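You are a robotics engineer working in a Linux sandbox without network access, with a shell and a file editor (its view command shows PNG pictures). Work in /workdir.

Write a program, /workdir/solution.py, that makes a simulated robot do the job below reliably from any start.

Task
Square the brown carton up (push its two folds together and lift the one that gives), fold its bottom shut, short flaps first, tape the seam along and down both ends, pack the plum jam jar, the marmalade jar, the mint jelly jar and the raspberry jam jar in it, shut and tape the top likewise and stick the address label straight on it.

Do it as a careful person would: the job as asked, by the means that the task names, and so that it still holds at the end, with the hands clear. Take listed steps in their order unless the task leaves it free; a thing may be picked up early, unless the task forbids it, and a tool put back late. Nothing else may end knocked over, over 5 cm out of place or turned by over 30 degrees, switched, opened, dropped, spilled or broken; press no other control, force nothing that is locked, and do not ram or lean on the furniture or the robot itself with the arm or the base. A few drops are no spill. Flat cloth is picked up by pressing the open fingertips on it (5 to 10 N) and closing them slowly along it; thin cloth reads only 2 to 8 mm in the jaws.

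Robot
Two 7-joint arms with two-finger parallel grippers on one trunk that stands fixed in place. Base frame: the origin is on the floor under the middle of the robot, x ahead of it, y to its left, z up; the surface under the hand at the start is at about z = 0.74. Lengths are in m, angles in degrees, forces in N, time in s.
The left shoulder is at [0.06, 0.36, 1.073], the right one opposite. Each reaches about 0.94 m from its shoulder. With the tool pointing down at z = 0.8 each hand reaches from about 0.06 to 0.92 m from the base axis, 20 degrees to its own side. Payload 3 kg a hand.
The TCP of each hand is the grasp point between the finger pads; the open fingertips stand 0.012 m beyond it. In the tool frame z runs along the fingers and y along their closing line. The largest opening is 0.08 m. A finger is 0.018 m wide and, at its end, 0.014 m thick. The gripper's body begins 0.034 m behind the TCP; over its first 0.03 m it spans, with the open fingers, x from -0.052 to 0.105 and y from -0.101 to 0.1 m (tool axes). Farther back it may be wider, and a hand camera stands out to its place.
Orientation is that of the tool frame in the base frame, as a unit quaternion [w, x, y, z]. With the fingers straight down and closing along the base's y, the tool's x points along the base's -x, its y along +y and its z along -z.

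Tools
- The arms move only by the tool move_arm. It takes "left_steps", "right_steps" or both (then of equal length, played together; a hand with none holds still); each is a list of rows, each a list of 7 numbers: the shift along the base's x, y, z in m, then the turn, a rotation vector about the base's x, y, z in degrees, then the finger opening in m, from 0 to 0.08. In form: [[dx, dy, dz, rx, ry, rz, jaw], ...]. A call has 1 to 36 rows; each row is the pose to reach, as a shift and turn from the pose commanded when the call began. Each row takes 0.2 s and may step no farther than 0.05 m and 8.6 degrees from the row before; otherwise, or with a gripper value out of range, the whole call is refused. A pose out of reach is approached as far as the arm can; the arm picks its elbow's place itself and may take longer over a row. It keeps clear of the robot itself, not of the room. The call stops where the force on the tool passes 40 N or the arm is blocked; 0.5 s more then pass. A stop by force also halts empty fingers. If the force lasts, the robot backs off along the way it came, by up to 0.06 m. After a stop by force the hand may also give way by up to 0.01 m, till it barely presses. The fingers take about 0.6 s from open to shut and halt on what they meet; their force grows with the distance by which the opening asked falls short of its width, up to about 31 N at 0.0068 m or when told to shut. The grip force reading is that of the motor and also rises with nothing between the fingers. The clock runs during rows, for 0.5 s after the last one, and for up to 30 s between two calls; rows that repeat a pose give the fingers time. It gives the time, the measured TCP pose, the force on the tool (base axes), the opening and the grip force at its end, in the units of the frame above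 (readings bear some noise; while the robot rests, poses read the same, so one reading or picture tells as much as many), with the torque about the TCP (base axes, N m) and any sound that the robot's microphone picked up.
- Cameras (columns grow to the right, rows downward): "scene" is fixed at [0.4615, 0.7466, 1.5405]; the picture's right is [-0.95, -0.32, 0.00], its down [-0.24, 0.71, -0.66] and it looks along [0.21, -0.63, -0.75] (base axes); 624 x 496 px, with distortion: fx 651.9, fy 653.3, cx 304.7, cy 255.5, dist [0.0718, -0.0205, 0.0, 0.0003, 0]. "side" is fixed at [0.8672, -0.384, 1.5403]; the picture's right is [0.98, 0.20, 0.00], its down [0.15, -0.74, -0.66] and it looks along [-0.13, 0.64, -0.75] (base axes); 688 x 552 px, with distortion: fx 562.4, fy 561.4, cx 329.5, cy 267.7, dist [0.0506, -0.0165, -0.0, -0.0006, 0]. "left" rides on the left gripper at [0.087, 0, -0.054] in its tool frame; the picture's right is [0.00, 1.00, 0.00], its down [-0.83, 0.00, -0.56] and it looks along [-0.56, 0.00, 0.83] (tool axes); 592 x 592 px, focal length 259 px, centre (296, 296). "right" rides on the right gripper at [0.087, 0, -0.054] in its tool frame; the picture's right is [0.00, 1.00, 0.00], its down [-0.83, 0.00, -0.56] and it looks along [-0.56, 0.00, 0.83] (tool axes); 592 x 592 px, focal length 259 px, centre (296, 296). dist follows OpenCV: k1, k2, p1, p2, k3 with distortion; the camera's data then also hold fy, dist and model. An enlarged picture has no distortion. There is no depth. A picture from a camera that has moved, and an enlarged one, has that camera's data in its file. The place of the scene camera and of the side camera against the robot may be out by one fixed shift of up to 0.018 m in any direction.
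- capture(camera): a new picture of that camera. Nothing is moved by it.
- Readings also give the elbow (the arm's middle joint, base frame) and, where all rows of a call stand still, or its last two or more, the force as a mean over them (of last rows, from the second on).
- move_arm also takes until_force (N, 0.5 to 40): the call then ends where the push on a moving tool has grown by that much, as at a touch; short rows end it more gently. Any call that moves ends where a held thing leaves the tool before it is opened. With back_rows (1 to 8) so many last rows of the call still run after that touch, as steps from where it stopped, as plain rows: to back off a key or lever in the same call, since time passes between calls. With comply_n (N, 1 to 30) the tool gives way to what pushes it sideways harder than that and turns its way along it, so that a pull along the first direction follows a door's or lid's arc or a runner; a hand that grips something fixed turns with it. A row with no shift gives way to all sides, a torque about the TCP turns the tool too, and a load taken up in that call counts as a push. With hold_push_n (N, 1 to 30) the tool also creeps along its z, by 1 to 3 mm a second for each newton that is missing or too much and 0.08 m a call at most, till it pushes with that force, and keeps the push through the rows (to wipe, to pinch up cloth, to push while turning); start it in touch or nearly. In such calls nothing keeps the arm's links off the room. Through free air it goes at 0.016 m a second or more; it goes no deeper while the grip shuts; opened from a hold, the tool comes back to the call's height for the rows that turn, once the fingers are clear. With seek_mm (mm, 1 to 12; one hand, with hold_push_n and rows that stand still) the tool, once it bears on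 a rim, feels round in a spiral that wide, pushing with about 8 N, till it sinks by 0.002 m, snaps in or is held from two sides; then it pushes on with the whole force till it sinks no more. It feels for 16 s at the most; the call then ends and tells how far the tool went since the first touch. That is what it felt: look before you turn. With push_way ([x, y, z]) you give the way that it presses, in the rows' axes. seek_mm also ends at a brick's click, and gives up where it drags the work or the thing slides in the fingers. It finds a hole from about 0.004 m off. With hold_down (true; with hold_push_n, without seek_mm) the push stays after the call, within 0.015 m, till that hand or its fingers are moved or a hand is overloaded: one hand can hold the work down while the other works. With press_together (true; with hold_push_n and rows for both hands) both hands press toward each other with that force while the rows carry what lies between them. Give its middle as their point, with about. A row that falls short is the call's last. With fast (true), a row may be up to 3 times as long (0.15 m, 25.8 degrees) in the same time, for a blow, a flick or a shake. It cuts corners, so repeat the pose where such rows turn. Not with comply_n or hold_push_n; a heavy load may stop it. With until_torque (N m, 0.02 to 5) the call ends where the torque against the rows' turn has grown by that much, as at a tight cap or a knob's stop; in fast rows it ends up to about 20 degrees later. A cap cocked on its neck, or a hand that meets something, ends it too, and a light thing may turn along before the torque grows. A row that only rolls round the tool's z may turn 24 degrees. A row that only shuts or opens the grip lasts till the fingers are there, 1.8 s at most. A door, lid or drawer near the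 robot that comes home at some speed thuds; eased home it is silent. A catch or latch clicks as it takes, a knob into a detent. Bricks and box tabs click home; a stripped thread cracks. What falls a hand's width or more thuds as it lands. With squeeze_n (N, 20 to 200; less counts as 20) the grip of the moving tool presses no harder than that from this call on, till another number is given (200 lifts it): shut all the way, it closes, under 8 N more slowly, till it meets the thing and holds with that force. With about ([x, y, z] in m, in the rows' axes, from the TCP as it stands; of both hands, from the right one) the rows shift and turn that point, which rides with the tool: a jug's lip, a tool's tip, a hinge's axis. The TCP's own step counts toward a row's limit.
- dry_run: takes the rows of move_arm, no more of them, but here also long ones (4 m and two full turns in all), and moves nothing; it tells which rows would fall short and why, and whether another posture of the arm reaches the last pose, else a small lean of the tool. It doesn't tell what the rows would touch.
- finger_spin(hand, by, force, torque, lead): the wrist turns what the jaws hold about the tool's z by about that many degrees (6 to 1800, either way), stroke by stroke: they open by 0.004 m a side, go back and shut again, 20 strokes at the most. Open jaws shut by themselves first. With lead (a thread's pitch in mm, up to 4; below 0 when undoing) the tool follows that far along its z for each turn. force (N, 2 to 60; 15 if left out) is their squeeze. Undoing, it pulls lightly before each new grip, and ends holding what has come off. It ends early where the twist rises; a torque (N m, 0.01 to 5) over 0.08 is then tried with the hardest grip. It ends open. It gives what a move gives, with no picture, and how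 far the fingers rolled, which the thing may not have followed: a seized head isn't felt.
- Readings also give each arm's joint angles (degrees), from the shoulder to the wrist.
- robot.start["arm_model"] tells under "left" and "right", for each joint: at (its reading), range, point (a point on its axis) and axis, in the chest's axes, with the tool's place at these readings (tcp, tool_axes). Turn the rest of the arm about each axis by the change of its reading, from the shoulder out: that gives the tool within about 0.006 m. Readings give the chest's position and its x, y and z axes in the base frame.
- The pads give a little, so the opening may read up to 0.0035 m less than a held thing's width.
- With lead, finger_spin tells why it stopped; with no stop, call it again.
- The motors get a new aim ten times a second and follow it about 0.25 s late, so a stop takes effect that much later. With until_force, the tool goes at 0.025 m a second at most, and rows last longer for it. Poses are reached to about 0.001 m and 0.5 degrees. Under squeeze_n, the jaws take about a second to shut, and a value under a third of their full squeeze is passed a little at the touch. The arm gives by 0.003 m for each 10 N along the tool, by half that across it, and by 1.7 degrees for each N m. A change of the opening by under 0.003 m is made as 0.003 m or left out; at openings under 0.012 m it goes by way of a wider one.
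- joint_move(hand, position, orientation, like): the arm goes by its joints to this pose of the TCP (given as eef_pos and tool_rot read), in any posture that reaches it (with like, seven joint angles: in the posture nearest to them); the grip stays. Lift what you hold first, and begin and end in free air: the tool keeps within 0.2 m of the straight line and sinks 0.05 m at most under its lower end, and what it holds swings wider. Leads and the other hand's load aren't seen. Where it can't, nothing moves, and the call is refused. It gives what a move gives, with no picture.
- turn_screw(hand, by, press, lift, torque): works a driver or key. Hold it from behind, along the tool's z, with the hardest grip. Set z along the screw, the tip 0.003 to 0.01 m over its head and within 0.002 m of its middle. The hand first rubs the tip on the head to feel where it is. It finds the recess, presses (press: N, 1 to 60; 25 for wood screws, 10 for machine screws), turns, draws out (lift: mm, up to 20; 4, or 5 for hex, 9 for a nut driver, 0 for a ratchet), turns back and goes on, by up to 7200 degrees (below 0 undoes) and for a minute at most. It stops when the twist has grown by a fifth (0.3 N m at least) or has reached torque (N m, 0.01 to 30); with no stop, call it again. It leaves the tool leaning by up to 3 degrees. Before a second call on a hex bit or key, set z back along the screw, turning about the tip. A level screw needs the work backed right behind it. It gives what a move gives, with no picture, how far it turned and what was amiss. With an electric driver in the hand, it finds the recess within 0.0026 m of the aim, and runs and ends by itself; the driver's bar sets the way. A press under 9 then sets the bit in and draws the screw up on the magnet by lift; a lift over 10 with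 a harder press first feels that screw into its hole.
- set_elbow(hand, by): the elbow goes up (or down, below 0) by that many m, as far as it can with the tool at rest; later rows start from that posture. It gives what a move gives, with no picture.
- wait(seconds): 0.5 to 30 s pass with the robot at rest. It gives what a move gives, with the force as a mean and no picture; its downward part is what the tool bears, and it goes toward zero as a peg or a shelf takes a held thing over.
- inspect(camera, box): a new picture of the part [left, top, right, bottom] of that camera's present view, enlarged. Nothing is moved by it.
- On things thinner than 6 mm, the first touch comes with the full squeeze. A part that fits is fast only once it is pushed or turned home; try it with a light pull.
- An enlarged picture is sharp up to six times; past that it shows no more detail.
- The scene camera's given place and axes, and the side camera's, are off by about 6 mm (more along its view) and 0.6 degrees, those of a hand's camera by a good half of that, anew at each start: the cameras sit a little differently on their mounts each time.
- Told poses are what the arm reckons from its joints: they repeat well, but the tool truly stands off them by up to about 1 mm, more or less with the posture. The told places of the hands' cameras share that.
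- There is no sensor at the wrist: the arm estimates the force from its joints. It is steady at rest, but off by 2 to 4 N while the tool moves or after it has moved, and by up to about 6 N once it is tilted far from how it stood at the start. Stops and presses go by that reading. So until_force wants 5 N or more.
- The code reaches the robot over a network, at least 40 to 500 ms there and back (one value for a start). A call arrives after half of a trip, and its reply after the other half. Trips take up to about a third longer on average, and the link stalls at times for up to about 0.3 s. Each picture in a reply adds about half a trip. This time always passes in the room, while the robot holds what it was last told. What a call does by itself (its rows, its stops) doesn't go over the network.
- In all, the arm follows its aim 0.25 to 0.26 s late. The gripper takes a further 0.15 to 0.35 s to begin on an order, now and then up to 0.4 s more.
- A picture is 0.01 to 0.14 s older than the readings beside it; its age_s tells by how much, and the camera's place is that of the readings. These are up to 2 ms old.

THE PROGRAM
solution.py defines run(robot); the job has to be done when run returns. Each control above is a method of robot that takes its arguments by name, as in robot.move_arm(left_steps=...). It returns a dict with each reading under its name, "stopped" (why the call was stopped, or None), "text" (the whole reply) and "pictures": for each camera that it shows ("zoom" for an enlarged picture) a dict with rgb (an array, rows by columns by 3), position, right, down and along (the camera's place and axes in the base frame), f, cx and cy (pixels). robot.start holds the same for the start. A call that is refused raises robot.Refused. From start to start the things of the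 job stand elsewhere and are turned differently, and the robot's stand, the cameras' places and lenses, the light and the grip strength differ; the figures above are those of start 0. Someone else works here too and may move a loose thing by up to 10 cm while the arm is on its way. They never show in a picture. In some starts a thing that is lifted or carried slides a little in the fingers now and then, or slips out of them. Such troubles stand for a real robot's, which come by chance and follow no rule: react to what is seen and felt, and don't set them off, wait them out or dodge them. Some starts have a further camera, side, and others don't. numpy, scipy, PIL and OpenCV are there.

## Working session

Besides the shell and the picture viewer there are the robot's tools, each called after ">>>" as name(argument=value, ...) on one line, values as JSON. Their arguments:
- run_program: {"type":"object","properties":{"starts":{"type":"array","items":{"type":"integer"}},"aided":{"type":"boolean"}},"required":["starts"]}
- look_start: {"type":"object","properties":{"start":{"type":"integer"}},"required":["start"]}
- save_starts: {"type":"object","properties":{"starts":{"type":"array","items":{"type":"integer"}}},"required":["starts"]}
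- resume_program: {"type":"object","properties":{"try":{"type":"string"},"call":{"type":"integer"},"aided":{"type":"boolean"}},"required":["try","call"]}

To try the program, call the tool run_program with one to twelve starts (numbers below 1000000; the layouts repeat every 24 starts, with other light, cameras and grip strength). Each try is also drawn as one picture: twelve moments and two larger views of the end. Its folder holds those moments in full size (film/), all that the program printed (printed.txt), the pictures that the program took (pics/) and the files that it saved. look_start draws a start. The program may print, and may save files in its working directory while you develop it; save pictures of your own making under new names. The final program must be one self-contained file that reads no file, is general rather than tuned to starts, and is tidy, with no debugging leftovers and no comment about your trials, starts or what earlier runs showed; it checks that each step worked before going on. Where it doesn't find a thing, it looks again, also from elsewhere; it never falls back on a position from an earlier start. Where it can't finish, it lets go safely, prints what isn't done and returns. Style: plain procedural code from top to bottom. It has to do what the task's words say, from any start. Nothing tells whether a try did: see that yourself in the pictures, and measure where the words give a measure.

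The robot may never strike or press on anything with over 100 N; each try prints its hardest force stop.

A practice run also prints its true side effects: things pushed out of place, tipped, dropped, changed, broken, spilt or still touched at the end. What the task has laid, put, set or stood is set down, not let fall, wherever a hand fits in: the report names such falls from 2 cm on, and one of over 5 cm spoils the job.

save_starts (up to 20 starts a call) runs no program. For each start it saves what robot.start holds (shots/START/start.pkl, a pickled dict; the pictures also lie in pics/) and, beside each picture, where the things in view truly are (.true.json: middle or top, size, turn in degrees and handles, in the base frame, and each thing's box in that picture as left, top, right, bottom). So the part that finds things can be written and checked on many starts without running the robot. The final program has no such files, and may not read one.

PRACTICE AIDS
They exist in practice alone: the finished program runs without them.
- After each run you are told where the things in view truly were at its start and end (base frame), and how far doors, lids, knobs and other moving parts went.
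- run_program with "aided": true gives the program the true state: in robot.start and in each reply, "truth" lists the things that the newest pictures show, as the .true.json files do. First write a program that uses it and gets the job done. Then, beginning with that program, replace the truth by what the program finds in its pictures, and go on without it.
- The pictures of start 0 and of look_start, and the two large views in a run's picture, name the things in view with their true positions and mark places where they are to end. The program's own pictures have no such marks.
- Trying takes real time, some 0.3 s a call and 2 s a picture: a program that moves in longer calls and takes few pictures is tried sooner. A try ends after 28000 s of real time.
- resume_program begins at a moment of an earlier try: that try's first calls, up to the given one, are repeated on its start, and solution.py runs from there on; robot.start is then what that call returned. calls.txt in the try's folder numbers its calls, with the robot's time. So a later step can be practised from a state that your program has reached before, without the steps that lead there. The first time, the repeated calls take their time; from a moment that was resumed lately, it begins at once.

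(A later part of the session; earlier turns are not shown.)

```bash
cd /workdir && cat fin/e_steps.py
```

```text
# ---------------------------------------------------------------- squaring the carton up

def obstacles():
    """The loose things round the carton, as discs: x, y, radius."""
    discs = [(*S.places[name], JAR_RADIUS) for name in JARS if name in S.places]
    x, y, turn = S.places["label"]
    discs.append((x + 0.03 * cos(turn), y + 0.03 * sin(turn), 0.085))
    x, y, turn = S.places["tape gun"]
    discs.append((x, y, ROLL_RADIUS))
    for along in np.linspace(*HANDLE_ENDS, 5):
        discs.append((*(vec(x, y, 0) + rot_z(turn) @ vec(along, GUN_GRIP[1], 0))[:2], 0.02))
    return np.array(discs)


def free_band():
    """From where to where, right to left, the front of the table is free."""
    x, y, radius = obstacles().T
    half = np.sqrt(np.maximum(radius ** 2 - np.maximum(x - S.edge - 0.2, 0) ** 2, 0))
    left = y > 0.05
    return (np.max((y + half)[~left & (half > 0)], initial=-0.4), np.min((y - half)[left & (half > 0)], initial=0.4))


def slide_path(start, goal):
    """The way for the flat carton that keeps it farthest from the other things."""
    discs = obstacles()

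    def clearance(place):
        local = (discs[:, :2] - place[:2]) @ rot_z(place[2])[:2, :2] + (0, SHORT / 2)
        outside = np.maximum(np.abs(local) - (WALL / 2 + FLAP, (LONG + SHORT) / 2), 0)
        return np.min(np.linalg.norm(outside, axis=1) - discs[:, 2])

    shares = [vec(x, y, turn) for x in (0.5, 0) for y in (0.5, 1, 0) for turn in (0.5, 1, 0)]
    paths = [np.vstack([np.linspace(start, via, 7)[1:], np.linspace(via, goal, 7)[1:]])
             for via in (start + share * (goal - start) for share in shares)]
    return max(paths, key=lambda path: min(0.02, *map(clearance, path[1:])))


def slide_carton():
    """Drag the lying carton square to the table's edge, with its bottom flaps sticking out over it."""
    def on_carton(place, height):
        frame = rot_z(place[2])
        return by_tip(vec(*place[:2], S.table + height) + frame @ vec(-0.01, -0.06, 0), frame @ endways(-1, 12), 0.08, 1)

    right, left = free_band()
    goal = vec(S.edge + 0.068, min(max(left - 0.24, right + 0.275), left - 0.17, 0.07), 0)
    for _ in range(6):
        find_carton()
        start = S.carton[:3]
        if np.all(np.abs(start - goal) < (0.009, 0.01, 4)):
            return
        top = 0.012 + SHORT * sin(S.carton[3])
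        move(on_carton(start, top + 0.12), (vec(S.edge, -0.33, S.table + 0.36),), exact=False)
        move(on_carton(start, top + 0.01))
        move(on_carton(start, -0.005), step=0.01, until_force=14)
        height = position("left")[2] - on_carton(start, 0)[0][2] - 0.004
        path = slide_path(start, goal + np.clip(goal - start, -0.005, 0.005) * (1, 1, 0))
        move([on_carton(place, height) for place in (start, *path)], step=0.012, turn=4, hold=1)
        S.carton[:4] = (*goal, FLAT_ANGLE)
    raise Failed("the carton cannot be slid to the table's edge")


def feel_table():
    """Find the table's height by touching it beside the carton."""
    x, y = S.carton[:2]
    spot = vec(x - 0.02, y - LONG / 2 - SHORT - 0.02, S.table)
    move(right=[by_tip(spot + height * Z, sideways(-1, 0), 0.04) for height in (0.15, 0.02)])
    move(right=by_tip(spot - 0.02 * Z, sideways(-1, 0), 0.04), step=0.004, until_force=6)
    if not S.reading["stopped"]:
        raise Failed("the table was not felt")
    S.table = position("right")[2] - 0.012


def open_folds():
    """Push the two folds together, lift the right one along its arc and hold it till the creases have given."""
    x, y, turn, start = S.carton[:4]
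    frame = rot_z(turn)

    def at_fold(side, angle, push, shift=0.0):
        origin = vec(x, y + shift, S.table)
        if side > 0:
            lean = np.interp(angle, (40, 55, 75), (-6, 10, 27))
            tip = vec(0, LONG / 2 - push, 0.001 + 0.018 * max(sin(lean), 0))
            return by_tip(origin + frame @ tip, frame @ sideways(1, lean), 0.04, -1)
        tip = vec(0, -LONG / 2 - SHORT * cos(angle) + push, SHORT * sin(angle) + 0.004)
        return by_tip(origin + frame @ tip, frame @ sideways(-1, 0), 0.04, -1)

    def arc(angles, shift=0.0):
        pushes = np.interp(angles, (6, 12, 20, 30, 60, 75), (0.015, 0.010, 0.005, 0.003, 0.002, 0.0005))
        return lambda side: [at_fold(side, angle, push, shift) for angle, push in zip(angles, pushes)]

    start = start if start > 8 else 2
    shift = min(0, free_band()[1] - 0.168 - (y + LONG / 2))
    move_both(lambda side: [above(at_fold(side, start, -0.011), height) for height in (0.15, 0.02)])
    move_both(lambda side: at_fold(side, start, -0.011), step=0.007)
    move_both(arc([start]), step=0.003, hold=3)
    move_both(arc(np.linspace(start, 32, 18)[1:]), step=0.004, hold=2)
    if abs(S.reading["left_force"][1]) > 13:    # still stiff: the flat carton has tipped up as a whole
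        move_both(arc(np.linspace(32, start, 10)), step=0.008)
        move_both(lambda side: at_fold(side, start, -0.011), step=0.007)
        raise Failed("the folds did not give")
    move_both(arc([32], shift), step=0.012)
    move_both(arc(np.arange(34, 77, 2), shift), step=0.005, turn=3)
    wait(8)
    move_both(arc(np.arange(74, 37, -4), shift), step=0.01, turn=4)
    move_both(arc([38]), step=0.012)
    move_both(lambda side: [at_fold(side, 32, -0.004), at_fold(side, 25, -0.015)], step=0.008)
    S.carton[3] = 30


def work_spot():
    """Where the standing carton is best reached by both hands: x, y, turn."""
    return vec(S.edge + 0.11, min(0.04, free_band()[1] - 0.225), -10)


def stand_bottom_up():
    """Pinch the right bottom flap, bend the walls past square till they keep it, and stand the carton on its top flaps."""
    x, y, turn, start = S.carton[:4]
    origin, frame = vec(x, y, S.table), rot_z(turn)

    def pinch(angle, back=0.0, jaws=0.0):
        along, normal = vec(0, -cos(angle), sin(angle)), vec(0, sin(angle), cos(angle))
        point = vec(-0.094 - back, -LONG / 2, CARD) + 0.065 * along - CARD / 2 * normal
        return origin + frame @ point, frame @ tool_axes(X, along), jaws

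    park("left")
    ready = pinch(start, 0.07, 0.022)
    move(right=(vec(S.edge - 0.06, y - 0.25, S.table + 0.26),))
    swing("right", above(ready, 0.17), (72, 48, -25, 138, -127, 77, 79))
    move(right=ready)
    move(right=pinch(start, 0, 0.022), step=0.02)
    set_jaws("right", 0)
    if opening("right") < 0.001:
        move(right=[pinch(start, 0, 0.022), ready, above(ready, 0.17)])
        raise Failed("the bottom flap was missed")
    move(right=[pinch(angle) for angle in np.linspace(start, 134, 22)[1:]])
    wait(16)
    move(right=[pinch(angle) for angle in np.linspace(134, 90, 10)[1:]], hold=1)

    held, axes, _ = pinch(90)
    pivot = origin + frame @ vec(WALL / 2 + FLAP, 0, 0)
    goal = work_spot() - (0.004, 0, 5)
    pivot_goal = vec(*goal[:2], S.table) + rot_z(goal[2]) @ vec(0, (SHORT + CARD) / 2, 0)

    def tipped(angle, overshoot):
        share = np.clip((angle - 10) / 70, 0, 1)
        motion = rot_z(turn + share * (goal[2] - 90 - overshoot - turn)) @ rot_y(angle) @ frame.T
        return pivot + share * (pivot_goal - pivot) + motion @ (held - pivot) + 0.001 * Z, motion @ axes

    move(right=[tipped(angle, 12) for angle in range(3, 91, 3)], hold=1)
    move(right=tipped(90, 0), step=0.01, turn=3)
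    set_jaws("right", 0.03)
    S.attitude, S.carton = "standing", vec(*goal, 88, 0, 0, 0, 0)
    find_carton()


def square_up():
    slide_carton()
    if S.carton[3] < 18:
        open_folds()
        find_carton()
        if S.carton[3] < 18:
            raise Failed("the carton did not open")
    stand_bottom_up()


# ---------------------------------------------------------------- folding the flaps
# The standing carton's flaps are far (1) and near (-1), the short ones, and left (1) and right (-1), the long ones.

def top_frame():
    """The middle of the plane of the upper long flaps' creases, and the carton's axes: x runs along the seam."""
    foot = FLAP if S.other_end == 0 else CARD / 2 + 0.0005
    return vec(*S.carton[:2], S.table + foot + WALL), rot_z(S.carton[2])


def in_carton(point, axes, jaws, edge):
    """by_tip for a point and an orientation that are given in the carton's top frame."""
    origin, frame = top_frame()
    return by_tip(origin + frame @ point, frame @ axes, jaws, edge)


def splay_long():
    """Bend both long flaps outward till they stay out of the way."""
    def inside(side, angle):
        return in_carton(vec(0, side * (0.0685 + 0.055 * sin(angle)), 0.055 * cos(angle)), sideways(side, 20), 0.06, 1)

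    start = min(-17, -S.carton[6:8].max() - 12)
    move_both(lambda side: [above(inside(side, start), 0.08), inside(side, start)])
    move_both(lambda side: [inside(side, angle) for angle in np.linspace(start, 90, 17)[1:]])
    wait(6)
    move_both(lambda side: [inside(side, angle) for angle in np.linspace(90, 30, 8)[1:]])
    S.carton[6:8] = -48
    find_carton()
    if S.carton[6:8].max() > -30:
        raise Failed("the long flaps do not stay open")


def splay_short():
    """Bend both short flaps outward, so that the hand fits in with a jar."""
    def inside(end, angle):
        lean = 35 if end < 0 else np.clip(angle, 0, 60) / 3
        if end < 0 and angle < lean:    # the flap's edge rides on the leaning finger
            angle = lean - np.degrees(np.arcsin(min(1, 0.072 * sin(lean - angle) / 0.055)))
        axes = endways(end, -end * lean)
        return in_carton(vec(end * (0.0985 + 0.055 * sin(angle)), 0, 0.055 * cos(angle) - 0.004), axes, 0.05, 1)

    def both(angles):
        move([inside(-1, angle) for angle in angles], [inside(1, angle) for angle in angles])

    ready = above(inside(-1, -9), 0.1)
    move(left=(ready[0] + vec(-0.05, 0.2, 0.06), ready[1]))
    swing("right", above(inside(1, -9), 0.12), CAMERA_FAR)
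    move(left=[(ready[0] + vec(-0.05, 0.1, 0),), ready])
    both([-9])
    both(np.linspace(-9, 95, 17)[1:])
    wait(6)
    both(np.linspace(95, 35, 8)[1:])
    move(shifted("left", 0, 0, 0.1), shifted("right", 0, 0, 0.1), exact=False)
    withdraw("left")
    S.carton[4:6] = -50
    find_carton()
    if S.carton[4:6].max() > -30:
        raise Failed("the short flaps do not stay open")


def drag_short(end):
    """Fold an upright short flap by pressing on its edge and leading that inward; this does not tip the empty carton."""
    def on_edge(angle):
        if angle <= 90:
            inward, up = 0.072 * sin(angle) - 0.0015 * cos(angle), 0.072 * cos(angle) + CARD * sin(angle)
        else:
            inward, up = 0.058 * sin(angle) + 0.014, 0.058 * cos(angle) + CARD
        return in_carton(vec(end * (LONG / 2 - inward), -0.015, up - 0.0065), sideways(1, 0), 0.0, 0)

    start = S.carton[4 if end > 0 else 5]
    move(above(on_edge(start), 0.09), (vec(S.edge, -0.3, S.table + 0.36),))
    move(above(on_edge(start), 0.02))
    move(on_edge(start), step=0.01, hold=1)
    move([on_edge(angle) for angle in np.linspace(start, 112, 23)[1:]], hold=1)
    wait(6)
    move([on_edge(angle) for angle in np.linspace(112, 60, 8)[1:]])


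def push_short(end):
    """Fold a splayed short flap of the packed carton by pushing it from outside."""
    hand = "right" if end > 0 else "left"

    def outside(angle, gap=0.0):
        lean = np.interp(angle, (-70, -30, 60, 102), (18, 12, 12, 14) if end > 0 else (0, 0, 12, 14))
        axes = endways(end, -lean)
        along, normal = vec(-end * sin(angle), 0, cos(angle)), vec(end * cos(angle), 0, sin(angle))
        crease = vec(end * (LONG / 2 + gap), 0, -0.004) + CARD * normal
        tip = crease + 0.057 * along if angle > lean else crease + 0.072 * along + 0.015 * axes[:, 2]
        return in_carton(tip, axes, 0.04, -1)

    start = min(S.carton[4 if end > 0 else 5] - 8, 40)
    park(*(other for other in HANDS if other != hand))
    travel({hand: above(outside(start, 0.012), 0.09)}, CAMERA_FAR if end > 0 else (-15, 0, 0, 130, 0, 55, -15))
    move_hand(hand, outside(start, 0.012))
    move_hand(hand, [outside(angle) for angle in np.linspace(start, 102, 32)])
    wait(8)
    move_hand(hand, [outside(angle) for angle in np.linspace(102, 50, 8)[1:]])


def fold_short():
    """Fold both short flaps so far in that the long ones close over them."""
    for end, index in ((1, 4), (-1, 5)):
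        if S.carton[index] < 35:
            (drag_short if S.other_end == 0 else push_short)(end)
            S.carton[index] = 62
            find_carton()
            if S.carton[index] < 35:
                raise Failed("a short flap does not stay in")


def on_long(side, angle, radius=0.05, gap=0.0):
    """The fingertips on the outside of a long flap that is folded in by an angle."""
    axes = sideways(side, 38)
    along, normal = vec(0, -side * sin(angle), cos(angle)), vec(0, side * cos(angle), sin(angle))
    crease = vec(0, side * SHORT / 2, 0) + (CARD + gap) * normal
    tip = crease + radius * along if angle > -38 else crease + 0.072 * along + (0.072 - radius) * axes[:, 2]
    return in_carton(tip + 0.018 * max(0, -axes[:, 0] @ normal) * normal, axes, 0.06, -1)


def fold_long():
    """Hold the short flaps down, fold the long flaps over them and press them till they stay well in."""
    def approach(side):
        start = min(S.carton[6 if side > 0 else 7] - 7, 45)
        ready = on_long(side, start, gap=0.012)
        return start, [(ready[0] + vec(0, side * 0.03, 0.1), *ready[1:]), ready]

    holding = in_carton(vec(0, 0.028, -0.005), sideways(1, 10), 0.08, 0)
    start, way_in = approach(-1)
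    move([above(holding, 0.12), above(holding, 0.06)], way_in[0])
    move(holding, step=0.015, hold=2)
    move(right=way_in[1])
    move(right=[on_long(-1, angle) for angle in np.arange(start + 5, 61, 5)], hold=1)
    move(shifted("left", 0, 0.03, 0.11))
    move(right=[on_long(-1, angle) for angle in range(65, 91, 5)] + [on_long(-1, 90, gap=-0.006)], hold=1)
    start, way_in = approach(1)
    move(way_in)
    move([on_long(1, angle) for angle in np.arange(start + 5, 91, 5)] + [on_long(1, 90, gap=-0.004)], hold=1)
    wait(8)
    move_both(lambda side: [on_long(side, angle) for angle in range(85, 39, -5)])
    S.carton[4:8] = 75, 75, 52, 52
    find_carton()
    if S.carton[6:8].min() < 35:
        raise Failed("the long flaps do not stay in")


def shut_flaps():
    if S.carton[4:6].min() < 35 and S.carton[6:8].max() > -30:
        splay_long()
    fold_short()
    fold_long()


# ---------------------------------------------------------------- taping

def gun_grip(place, height=0.0, jaws=0.0):
    x, y, turn = place
    return vec(x, y, S.table + height) + rot_z(turn) @ vec(*GUN_GRIP), rot_z(turn) @ rot_y(GUN_TILT) @ DOWN, jaws


def look_at_gun():
    """Find the tape gun, ending with a look from close above it."""
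    for _ in range(5):
        before = S.places["tape gun"]
        travel({"right": (gun_grip(before, 0.14)[0], rot_z(before[2]) @ endways(-1, 10), 0.05)}, CAMERA_NEAR)
        place = see_gun([look("right")])
        S.places["tape gun"] = find("tape gun", see_gun, ["right"]) if place is None else place
< truncated lines 331-388 >
...0, y=0.0):
    """The gun on its side, its roller at a place over the seam."""
    origin, frame = top_frame()
    axes = frame @ rot_z(yaw) @ rot_y(pitch) @ tool_axes(Y, Z)
    lever = DOWN @ (vec(*ROLLER) - GUN_GRIP + S.gun_slide * X)
    return origin + frame @ vec(x, y, z) - axes @ lever, axes @ rot_y(GUN_TILT), 0.0


def rolling(step, *path):
    return [slowly(roller_at(*point), step) for point in path]


def tape_far_end():
    """Bring the gun behind the carton, roll it up the far end and set it on the top.

    The handle twists in the fingers, so the hand has to keep moving inward for the roller to keep its pressure.
    """
    low = -0.055 if S.other_end == 0 else -0.042
    S.gun_slide = 0.0
    way = gun_low(S.aim["right"], roller_at(0.03, 0, y=-0.27))
    way += [(vec(*point[:2], way[-1][0][2]), axes) for point, axes, _ in (roller_at(0.135, 0, -10, y=y) for y in (-0.13, 0))]
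    move(right=way)
    check_gun()
    S.strips += 1
    heard = move(right=[roller_at(0.135, low, -10),
                        *rolling(0.008, (0.106, low, -10), (0.088, -0.012, -10), (0.107, 0.026))])["text"]
    check_gun()
    if "rip" not in heard:
        raise Failed("the tape did not take on the far end")
    move(right=rolling(0.007, (0.096, 0.026), (0.096, 0.012)), hold=1)
    S.gun_slide = np.clip(position("right")[2] - roller_at(0.096, 0.0165)[0][2], -0.003, 0.015)


def tape_near_end():
    """Roll the gun on, round the corner and down the near end, and rock its blade onto the tape."""
    deep = np.interp(S.reading["right_finger_force"], (22, 32), (-0.094, -0.101))     # a weak grip gives more
    move(right=rolling(0.011, (-0.098, 0.0075)) + rolling(0.022, (-0.108, 0.009, -15), (-0.119, 0.011, -55)))
    move(right=rolling(0.0055, (-0.117, 0.001, -55), (-0.109, -0.003, -55)) + rolling(0.008, (deep, -0.052, -55)))
    for yaw in (4, 8):
        if "snap" in move(right=rolling(0.01, *((deep - 0.002, -0.052, pitch, yaw) for pitch in (-47, -43, -41, -41))))["text"]:
            break


def lay_tape():
    """Tape the seam from the far end to the near one, while the left hand holds the flaps."""
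    def straddle(height, jaws):
        return in_carton(vec(-0.055, 0, height), endways(-1, 35), jaws, 1)

    ready = straddle(0.13, 0.05)
    park("right")
    swing("left", (ready[0] + 0.03 * Y, ready[1]), (20, 10, -40, 130, 60, 30, -80))
    move(straddle(0.09, 0.05))
    move([straddle(0.045, 0.05), straddle(0.02, 0.035), straddle(-0.005, 0.03)], step=0.012, hold=2)
    grip_gun()
    tape_far_end()
    move(right=rolling(0.01, (0.088, 0.0075), (0.0, 0.0075)))
    move([shifted("left", -0.01, 0, 0.06), shifted("left", -0.01, 0.12, 0.06), on_long(1, 90, 0.03, 0.03),
          slowly(on_long(1, 90, 0.03, -0.007))])
    tape_near_end()
    put_gun_back(rolling(0.015, (-0.135, -0.054, -41)) + [roller_at(-0.135, -0.04, -41, y=-0.16)])


def tape_shows(view, spots):
    """Whether tape covers all these spots of the seam, given as (x, z), going by its colour against the card beside it."""
    origin, frame = top_frame()
    points = np.array([[(x, y, z) for y in np.linspace(-0.06, 0.06, 21)] for x, z in spots])
    colours = sample(view.colours, project(view, origin + points @ frame.T))
    orange = colours[..., 0] - colours[..., 1]
    card = np.minimum(orange[:, :3].mean(axis=1), orange[:, -3:].mean(axis=1))
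    return np.all(np.median(orange[:, 8:13], axis=1) - card > 0.1)


def seam_taped(depth):
    """Look from above and from both ends whether tape runs along the seam and that far down the ends."""
    if not tape_shows(find_carton()[0], [(x, CARD) for x in np.linspace(-0.09, 0.09, 10)]):
        return False
    origin, frame = top_frame()
    park("left")
    for end, place, lean, posture in ((-1, vec(-0.13, 0, 0.08), 20, CAMERA_NEAR), (1, vec(0.14, -0.03, 0.08), -18, CAMERA_FAR)):
        travel({"right": by_tip(origin + frame @ place, frame @ endways(end, lean), 0.08)}, posture)
        if not tape_shows(look("right"), [(end * (LONG / 2 + CARD), z) for z in np.arange(-0.01, -depth, -0.02)]):
            return False
    return True


def tidy_gun():
    """See to it that the gun lies where it was found."""
    for _ in range(3):
        off = look_at_gun() - S.gun_home
        if np.linalg.norm(off[:2]) < 0.025 and abs(off[2]) < 12:
            return
        grip_gun()
        put_gun_back([gun_grip(S.places["tape gun"], 0.025)])
    raise Failed("the tape gun does not lie in its place")


def tape_seam():
    """Lay strips till one is whole; only the first has to reach all the way down the ends."""
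    while S.strips == 0 or not seam_taped(0.06 if S.strips == 1 else 0.04):
        if S.strips == 4:
            raise Failed("the tape does not take")
        lay_tape()
        S.carton[4:8] = 90
    tidy_gun()
    S.strips, S.gun_home = 0, None


# ---------------------------------------------------------------- turning the carton over

def tip_on_end():
    """Take the carton between both hands and tip it away from the robot, onto its far end."""
    middle, frame = top_frame()
    middle, goal = middle - WALL / 2 * Z, work_spot()

    def beside(side, centre, tip, gap):
        tipped = frame @ rot_y(tip)
        return by_tip(centre + tipped @ vec(-0.035, side * (SHORT / 2 + CARD + gap), 0.016),
                      tipped @ rot_y(-45) @ rot_x(-side * 78) @ rot_z(side * 90) @ DOWN, 0.04, 1)

    def centre_at(tip):
        x, y = middle[:2] + (goal[:2] - middle[:2]) * tip / 90
        return vec(x, y, S.table + (LONG / 2 + CARD) * sin(tip) + (WALL / 2 + FLAP) * cos(tip) + 0.004)

    for hand, posture in zip(HANDS, ((5, 30, 0, 112, 90, 80, 0), (10, 30, 5, 120, 115, 65, -5))):
        swing(hand, beside(SIDE[hand], middle + 0.13 * Z, 30, 0.05), posture)
    move_both(lambda side: beside(side, middle, 0, 0.02))
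    move_both(lambda side: beside(side, middle, 0, -0.005), step=0.01, hold=2)
    move_both(lambda side: [beside(side, centre_at(tip), tip, -0.005) for tip in range(0, 91, 5)]
              + [beside(side, centre_at(90) - 0.005 * Z, 90, -0.005)], hold=1)
    move_both(lambda side: [beside(side, centre_at(90), 90, 0.02),
                            beside(side, centre_at(90) + vec(-0.03, 0, 0.15), 40, 0.04)])
    S.attitude, S.other_end, S.carton = "on end", 90, vec(*goal[:2], S.carton[2], 90, 0, 0, 0, 0)
    find_carton()


def stand_upright():
    """Pinch the right top flap and tip the carton on, onto its taped bottom."""
    middle, frame, goal = vec(*S.carton[:2], S.table + LONG / 2 + CARD), rot_z(S.carton[2]), work_spot() - (0.01, 0, 0)

    def pinch(tip, back=0.0, jaws=0.0):
        tipped = rot_z(S.carton[2] + (goal[2] - S.carton[2]) * tip / 90) @ rot_y(tip)
        x, y = middle[:2] + (goal[:2] - middle[:2]) * tip / 90
        centre = vec(x, y, S.table + (LONG / 2 + CARD) * cos(tip) + (WALL + CARD) / 2 * sin(tip))
        fold = S.carton[7]
        point = vec(-WALL / 2 - 0.059 * cos(fold) - back, -(SHORT + CARD) / 2 + 0.059 * sin(fold), 0)
        return centre + tipped @ point, tipped @ tool_axes(X, Z), jaws

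    park("left")
    swing("right", above(pinch(0, 0.07), 0.2), (68, 36, -11, 131, -112, 79, -10))
    move(right=[above(pinch(0, 0.07, 0.03), 0.03), pinch(0, 0.04, 0.03), pinch(0, 0, 0.03)])
    set_jaws("right", 0)
    if opening("right") < 0.001:
        move(right=[pinch(0, 0, 0.03), pinch(0, 0.07, 0.03)])
        raise Failed("the top flap was missed")
    move(right=[pinch(tip) for tip in range(0, 91, 5)], hold=1)
    set_jaws("right", 0.03)
    S.attitude, S.carton[:3] = "standing", goal
    find_carton()


def turn_over():
    if S.other_end == 0:
        tip_on_end()
    if S.attitude == "on end":
        stand_upright()


# ---------------------------------------------------------------- packing

def open_top():
    if S.carton[6:8].max() > -30:
        splay_long()
    if S.carton[4:6].max() > -30:
        splay_short()


def grip_turn(name, wanted):
    """The hand's turn, near the wanted one, at which the open fingers keep clear of the other jars."""
    others = [S.places[other] for other in JARS if other != name and other in S.places]

    def merit(turn):
        fingers = [S.places[name] + side * 0.042 * vec(-sin(turn), cos(turn)) for side in (1, -1)]
        clearance = min([np.linalg.norm(finger - other) for finger in fingers for other in others], default=1)
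        return min(clearance, 0.055) - 1e-5 * abs(turn - wanted)

    return max(range(-100, 61, 10), key=merit)


def look_at_jar(name, wanted_turn):
    """Find a jar, ending with a look from close above it, the hand turned to take it."""
    for _ in range(5):
        before = S.places[name]
        travel({"left": (vec(*before, S.table + JAR_HEIGHT + 0.17), rot_z(grip_turn(name, wanted_turn)) @ DOWN, 0.07)}, CAMERA_NEAR)
        if not inside_carton(before):
            move((vec(*before, S.table + JAR_HEIGHT + 0.06),), hold=1)
        place = see_jar([look("left")], name)
        S.places[name] = find(name, lambda views: see_jar(views, name), ["left"]) if place is None else place
        if place is not None and np.linalg.norm(place - before) < 0.015:
            return place
    raise Failed(f"the {name} cannot be made out")


def inside_carton(place):
    return np.all(np.abs((place - S.carton[:2]) @ rot_z(S.carton[2])[:2, :2]) < (LONG / 2, SHORT / 2))


def lid_point(place, height=0.0):
    return vec(*place, S.table + JAR_HEIGHT - 0.002 + height)


def put_jar_back():
    place = S.places[S.holding]
    height = max(position("left")[2] - lid_point(place)[2], 0.17)
    move([(lid_point(position("left")[:2], height),), (lid_point(place, height), rot_z(grip_turn(S.holding, 0)) @ DOWN),
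          (lid_point(place, 0.04),)], step=0.03)
    move((lid_point(place),), until_force=8)
    set_jaws("left", 0.07)
    S.holding = None


def lower_jar_in(name, end, side):
    """Take a jar by its lid and set it into one quarter of the carton, leaning toward the middle to clear the short flap."""
    lid = lid_point(S.places[name])
    move([(lid + 0.03 * Z,), slowly((lid,), 0.015)], step=0.03)
    set_jaws("left", 0)
    if abs(opening("left") - 2 * JAR_RADIUS) > 0.006:
        raise Failed(f"the {name} was missed")
    S.holding = name
    frame, lean = rot_z(S.carton[2]), rot_y(-end * 12)
    foot = vec(*S.carton[:2], S.table + CARTON_FLOOR) + frame @ vec(end * (0.046 - JAR_RADIUS), side * 0.031, 0)
    down = foot + frame @ lean @ vec(end * JAR_RADIUS, 0, JAR_HEIGHT - 0.002)
    turned = rot_z(side * 90) @ DOWN
    move([slowly((lid + 0.02 * Z,)), (lid + 0.165 * Z,), (down + 0.155 * Z, frame @ turned),
          (down + 0.07 * Z, frame @ lean @ turned), slowly((down + 0.02 * Z,), 0.02)])
    move((down,), step=0.01, hold=1, until_force=8)
    move((S.aim["left"][0] + frame @ vec(end * 0.005, 0, 0), None, 0.07), hold=2)
    S.holding = None
    move((down + 0.19 * Z,))


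def pack_jar(name, end, side):
    park("right")
    if not inside_carton(look_at_jar(name, S.carton[2] + side * 90)):
        lower_jar_in(name, end, side)
    place = see_jar(find_carton(), name, CARTON_FLOOR, S.carton[:2])
    if place is None or not inside_carton(place):
        raise Failed(f"the {name} does not stand in the carton")
    del S.places[name]


def pack():
    open_top()
    for name, end, side in zip(JARS, (1, -1, 1, -1), (-1, -1, 1, 1)):
        if name in S.places:
            pack_jar(name, end, side)


# ---------------------------------------------------------------- labelling

def at_label(origin, frame, x, z, jaws=None):
    """The left fingertips in a label's plane of symmetry, pointing forward and down, one finger under the other."""
    return by_tip(origin + frame @ vec(x, 0, z), frame @ rot_y(50) @ tool_axes(X, Y), jaws)


def pick_label():
    """Pinch the label's free end and peel it off the feeder, after a look from close above."""
    for _ in range(4):
        x, y, turn = before = S.places["label"]
        origin = vec(x, y, S.table + FEEDER_HEIGHT)
        travel({"left": (origin + vec(-0.04, 0, 0.13), endways(-1, 10), 0.04)}, CAMERA_NEAR)
        place = see_label([look("left")])
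        S.places["label"] = find("label", see_label, ["left"]) if place is None else place
        if place is None or np.linalg.norm(place[:2] - before[:2]) > 0.03:
            continue
        origin, frame = vec(*place[:2], origin[2]), rot_z(place[2])
        swing("left", at_label(origin, frame, -0.08, 0.13), (0, 35, 0, 110, 0, -10, -90))
        move([at_label(origin, frame, -0.06, 0.03, 0.04), at_label(origin, frame, -0.035, 0.001)], step=0.02, hold=1)
        move(at_label(origin, frame, -0.035, 0.001, 0.03), hold=1)
        move(at_label(origin, frame, -0.030, 0.013, 0.018), step=0.005, hold=1)
        move(at_label(origin, frame, -0.029, 0.015, 0.0), hold=3)
        move([at_label(origin, frame, -0.04, 0.04), at_label(origin, frame, -0.08, 0.17)], step=0.015)
        S.holding = "label"
        return
    raise Failed("the label cannot be gripped")


def label_frame():
    """Where the label goes: on the left flap, along the seam."""
    origin, frame = top_frame()
    return origin + frame @ vec(0, 0.034, 0.001), frame


def lay_label():
    """Lay the label down from its far end on and draw the fingers off it, while the right hand holds the carton."""
    origin, frame = label_frame()

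    def laying(angle):
        hinge = 2 * LABEL_LENGTH / 3
        return at_label(origin, frame, LABEL_LENGTH / 2 - hinge * cos(angle) - 0.018 * cos(50),
                        hinge * sin(angle) + 0.018 * sin(50))

    holding = on_long(-1, 90, 0.012, -0.005)
    travel({"right": above(holding, 0.12)}, CAMERA_OUT)
    move(right=above(holding, 0.02))
    move(right=holding, step=0.008, hold=1)
    pick_label()
    move(above(laying(58), 0.06))
    move(laying(58), step=0.01, hold=1)
    move([laying(angle) for angle in range(54, -3, -4)], hold=1)
    S.holding = None
    del S.places["label"]
    set_jaws("left", 0.02)
    move([at_label(origin, frame, -0.05, 0.018), at_label(origin, frame, -0.09, 0.03)], step=0.005)
    move(at_label(origin, frame, -0.13, 0.12))


def find_stuck_label():
    views = find_carton()
    origin, _ = label_frame()
    place = fit_label(views, (*origin[:2], S.carton[2]), origin[2] + 0.002)
    if place is None:
        raise Failed("the label is not on the carton")
    return place


def stick_label():
    if "label" in S.places:
        lay_label()
    x, y, turn = find_stuck_label()
    origin, frame = vec(x, y, label_frame()[0][2]), rot_z(turn)
    park("right")
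    for along in (0.033, 0.0, -0.025, -0.04):
        spot = by_tip(origin + frame @ vec(along, 0, 0), frame @ DOWN, 0.0)
        travel({"left": above(spot, 0.035)}, CAMERA_NEAR)
        move([above(spot, 0.008), *[slowly(above(spot, -0.003), 0.003)] * 3, above(spot, 0.035)], step=0.014)
    if abs(find_stuck_label()[2] - S.carton[2]) > 8:
        raise Failed("the label does not lie straight")
```

```bash
cd /workdir && sed -n 325,392p fin/e_steps.py; cat fin/f_run.py; cat dev.py
```

```text
    """Find the tape gun, ending with a look from close above it."""
    for _ in range(5):
        before = S.places["tape gun"]
        travel({"right": (gun_grip(before, 0.14)[0], rot_z(before[2]) @ endways(-1, 10), 0.05)}, CAMERA_NEAR)
        place = see_gun([look("right")])
        S.places["tape gun"] = find("tape gun", see_gun, ["right"]) if place is None else place
        if place is not None and np.linalg.norm(place[:2] - before[:2]) < 0.02:
            return place
    raise Failed("the tape gun cannot be made out")


def grip_gun():
    place = look_at_gun()
    if S.gun_home is None:
        S.gun_home = place
    move(right=[gun_grip(place, 0.06, 0.05), slowly(gun_grip(place, 0, 0.05), 0.015)])
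    set_jaws("right", 0)
    if not 0.018 < opening("right") < 0.026:
        raise Failed("the tape gun's handle was missed")
    S.holding = "tape gun"


def check_gun():
    """The handle has to fill the middle of the hand camera's picture."""
    if np.median(look("right").colours[40:120, 280:312, 0]) < 0.6:
        raise Failed("the tape gun has slid in the fingers")


def gun_low(start, end):
    """The way from one pose to another that keeps the gun's lowest point just above the table."""
    spin = turn_between(start[1], end[1])
    way = []
    for share in np.linspace(0, 1, 2 + int(np.linalg.norm(spin) / 7.8)):
        point = start[0] + share * (end[0] - start[0])
        axes = Rotation.from_rotvec(share * spin, degrees=True).as_matrix() @ start[1]
        way.append((vec(*point[:2], S.table + 0.025 + np.abs(axes @ rot_y(-GUN_TILT))[2] @ (0.195, 0.05, 0.029)), axes))
    return way


def release_gun():
    set_jaws("right", 0.05)
    S.holding, S.places["tape gun"] = None, S.gun_home


def put_gun_back(way):
    """Go on from a way to where the gun was found, and lay it down."""
    home = gun_grip(S.gun_home)
    move(right=[*way, *gun_low(way[-1], home), slowly(home)], hold=1)
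    release_gun()


def lay_gun_aside():
    """Lay down a gun that may hang askew in the fingers: lower it till it touches, then draw its handle back and down."""
    move(right=(position("right") + 0.025 * unit(position("right") - top_frame()[0]),), step=0.02, exact=False)
    x, y, z = position("right")
    move(right=[(vec(x, min(y, S.carton[1] - 0.2), z),), gun_grip(S.gun_home, max(z - S.table, 0.06))], step=0.02)
    move(right=gun_grip(S.gun_home), until_force=7)
    point, back = position("right"), rot_z(S.gun_home[2]) @ -X
    rest = point[2] - gun_grip(S.gun_home)[0][2]
    move(right=[(point + rest * (away * back - down * Z),) for away, down in ((0.4, 0.17), (0.6, 0.45), (0.6, 1))], step=0.012)
    release_gun()


def roller_at(x, z, pitch=0, yaw=0, y=0.0):
    """The gun on its side, its roller at a place over the seam."""
    origin, frame = top_frame()
    axes = frame @ rot_z(yaw) @ rot_y(pitch) @ tool_axes(Y, Z)
    lever = DOWN @ (vec(*ROLLER) - GUN_GRIP + S.gun_slide * X)
# ---------------------------------------------------------------- the job

ATTEMPTS = 6


def prepare():
    survey()
    slide_carton()
    feel_table()
    calibrate()


def let_go():
    """Put down whatever is held, free the fingers and take the hands away."""
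    if S.holding == "tape gun":
        lay_gun_aside()
    elif S.holding in JARS:
        put_jar_back()
    S.holding = None
    move(*((None, None, min(max(opening(hand) + 0.01, 0.03), 0.08)) for hand in HANDS), hold=2)
    move(*((position(hand) - 0.04 * orientation(hand)[:, 2],) for hand in HANDS), step=0.015, exact=False)
    withdraw(*HANDS)


STEPS = (
    ("finding the things", prepare),
    ("squaring the carton up", square_up),
    ("folding the bottom shut", shut_flaps),
    ("taping the bottom", tape_seam),
    ("turning the carton over", turn_over),
    ("packing the jars", pack),
    ("folding the top shut", shut_flaps),
    ("taping the top", tape_seam),
    ("sticking the label on", stick_label),
)


def begin(robot):
    S.robot, S.reading, S.holding = robot, robot.start, None
    S.aim = {hand: (position(hand), orientation(hand), min(opening(hand), 0.08)) for hand in HANDS}
    S.tint = {hand: white_balance(robot.start["pictures"][hand]) for hand in HANDS}
    S.mount = {hand: np.zeros(6) for hand in HANDS}
    S.table, S.edge = 0.74, 0.54    # first guesses; both are measured
    S.attitude, S.other_end = "lying", 0
    S.strips, S.gun_home, S.gun_slide = 0, None, 0.0


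def succeeds(name, step):
    """Do a step; after a mishap let go, look at the carton again and take the step up from how things then are."""
    for attempt in range(ATTEMPTS):
        try:
            if attempt:
                let_go()
                if step is not prepare:
                    find_carton()
            step()
            return True
        except Failed as failure:
            print(f"Trouble while {name}: {failure}.")
    return False


def work(steps):
    for number, (name, step) in enumerate(steps):
        if not succeeds(name, step):
            print("Not done:", ", ".join(left for left, _ in steps[number:]))
            break
    try:
        let_go()
        park(*HANDS)
    except Failed as failure:
        print(f"Trouble while taking the hands away: {failure}.")


def run(robot):
    begin(robot)
    work(STEPS)


# ======== development layer
import pickle, sys, copy
np.set_printoptions(precision=3, suppress=True, linewidth=160)
D = SimpleNamespace(truth={}, last={}, n=0, views=[], log=open("log.txt", "w"), fits=[], states={}, pics=0, step=0)
def L(*a, loud=False):
    s = f"[{D.n} {S.reading['time_s']:.0f}s] " + " ".join(map(str, a)); D.log.write(s + "\n"); D.log.flush()
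    if loud or LOUD: print(s)
class Spy:
    def __init__(s, r): s.r = r; s.Refused = r.Refused; s.start = r.start
    def __getattr__(s, n):
        def f(**k):
            if D.n not in D.states: snapshot(D.step)
            try: r = getattr(s.r, n)(**k)
            except s.r.Refused as e: D.n += 1; L("REFUSED", n, str(e)[:150], loud=True); raise
            D.n += 1
            if r.get("truth"):
                for t in r["truth"]:
                    o = D.truth.get(t["name"])
                    if o and "centre" in t and "centre" in o and ("jar" in t["name"] or "gun" in t["name"] or t["name"] in("brown carton","address label")) and np.linalg.norm(np.subtract(t["centre"], o["centre"])) > 0.015: L("   moved", t["name"], o["centre"], o.get("yaw"), "->", t["centre"], t.get("yaw"), t.get("tilt"))
                    D.truth[t["name"]] = t
                D.last.update({t["name"]: t for t in r["truth"]})
            if n in ("move_arm", "joint_move"):
                D.last = {t["name"]: t for t in r.get("truth") or []}
                fr = sys._getframe(1)
                while fr.f_code.co_name in ("move", "move_hand", "move_both", "set_jaws", "swing", "travel", "both", "withdraw", "park"): fr = fr.f_back
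                extra = [l[:170] for l in r["text"].split("\n") if not l.startswith(("time_s", "left_", "right_", "chest", "left joints", "right joints"))]
                hs = [h for h in HANDS if h + "_steps" in k or k.get("hand") == h]
                L(f"{fr.f_code.co_name}:{fr.f_lineno}", *[f"{h[0]}{np.array(r[h+'_eef_pos'])} F{np.round(r[h+'_force']).astype(int)} w{r[h+'_width']:.4f}" + (f" g{r[h+'_finger_force']:.0f}" if r[h+'_finger_force'] > 5 else "") + (f" q{np.round(r[h+'_joint angles']).astype(int)}" if n == "joint_move" else "") for h in hs], *extra)
                for l in extra:
                    if "out of reach" in l or ("stopped" in l and "as was asked" not in l): print(f"[{D.n}] {fr.f_code.co_name}:{fr.f_lineno}", l.replace(", approached as far as the arm can", "")[:140])
            return r
        return f
_look, _fit_carton, _calibrate, _feel, _see_gun, _see_jar, _see_label, _fit_label = look, fit_carton, calibrate, feel_table, see_gun, see_jar, see_label, fit_label
def true_carton():
    t = D.last.get("brown carton"); s = ""
    if t:
        c = np.array(t["centre"]); s = f"T{c} y{t['yaw']} t{t['tilt']} "
        i = D.last.get("brown carton inside")
        if i: s += f"in{i['top']} "
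    return s + " ".join("".join(w[0] for w in n.split()[2:]) + f"={t['now']:.0f}" for n, t in sorted(D.last.items()) if "now" in t and "carton" in n)
def fit_carton(views, guess):
    v, q = _fit_carton(views, guess)
    D.fits.append(dict(n=D.n, attitude=S.attitude, other=S.other_end, guess=np.array(guess), fit=v.copy(), q=q, truth=dict(D.last), pics=[w.pic for w in views], hands=[w.hand for w in views], mount=dict(S.mount), table=S.table))
    L("FIT", S.attitude, v[:2], v[2:].round(0), round(q, 2), true_carton()); return v, q
def look(hand):
    v = _look(hand); D.pics += 1; v.pic = D.n; return v
def calibrate(): _calibrate(); L("CAL", S.mount, S.table, S.edge)
def see_gun(v):
    p = _see_gun(v); t = D.truth.get("red tape gun")
    L("GUN", p, t and p is not None and ((rot_z(-t["yaw"]) @ (vec(*p[:2], 0) - t["centre"]))[:2] * 1000).round(1), t and t["yaw"]); return p
def see_jar(v, n, *a):
    p = _see_jar(v, n, *a); t = D.truth.get(n); L("JAR", n, p, t and (t["centre"], t["tilt"])); return p
def fit_label(*a):
    p = _fit_label(*a); t = D.truth.get("address label"); L("LABEL", p, t and (t["centre"], t["yaw"] + 90, t["tilt"])); return p
_succeeds, _tape_shows = succeeds, tape_shows
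def succeeds(name, step):
    D.step = [n for n, _ in STEPS].index(name); snapshot(D.step); L("=====", name); return _succeeds(name, step)
def tape_shows(view, spots):
    origin, frame = top_frame()
    points = np.array([[(x, y, z) for y in np.linspace(-0.06, 0.06, 21)] for x, z in spots])
    colours = sample(view.colours, project(view, origin + points @ frame.T)); o = colours[..., 0] - colours[..., 1]
    r = _tape_shows(view, spots); L("TAPE", r, (np.median(o[:, 8:13], axis=1) - np.minimum(o[:, :3].mean(axis=1), o[:, -3:].mean(axis=1))).round(2), "slide", round(S.gun_slide, 4)); return r
def snapshot(name):
    D.states[D.n] = (name, copy.deepcopy({k: v for k, v in vars(S).items() if k not in ("robot", "reading")}))
def run(robot):
    spy = Spy(robot); steps = STEPS
    if RESUME:
        D.n, k, state = RESUME[0], RESUME[1], pickle.loads(bytes.fromhex(RESUME[2]))
        S.strips, S.gun_home, S.gun_slide = 0, None, 0.0
        vars(S).update(state); S.robot = spy; S.reading = robot.start if "left_eef_pos" in robot.start else robot.wait(seconds=0.5); steps = STEPS[k:]
    else: begin(spy)
    def wrap(name, f):
        pass
    steps = [s for s in steps if [n for n, _ in STEPS].index(s[0]) < UPTO]
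    try: experiment() if "experiment" in globals() else work(steps)
    finally:
        pickle.dump((D.fits, D.states, S.tint), open("dev.pkl", "wb")); L("END", loud=True)
def zoom(c, P, half):
    pic = S.robot.capture(camera=c)["pictures"][c]; v = np.array(P) - pic["position"]; z = v @ pic["along"]
    u, w, r = v @ pic["right"] / z * pic["f"] + pic["cx"], v @ pic["down"] / z * pic["f"] + pic["cy"], half / z * pic["f"]
    H, W = pic["rgb"].shape[:2]
    S.robot.inspect(camera=c, box=[int(max(0, u - r)), int(max(0, w - r)), int(min(W, u + r)), int(min(H, w + r))])
```

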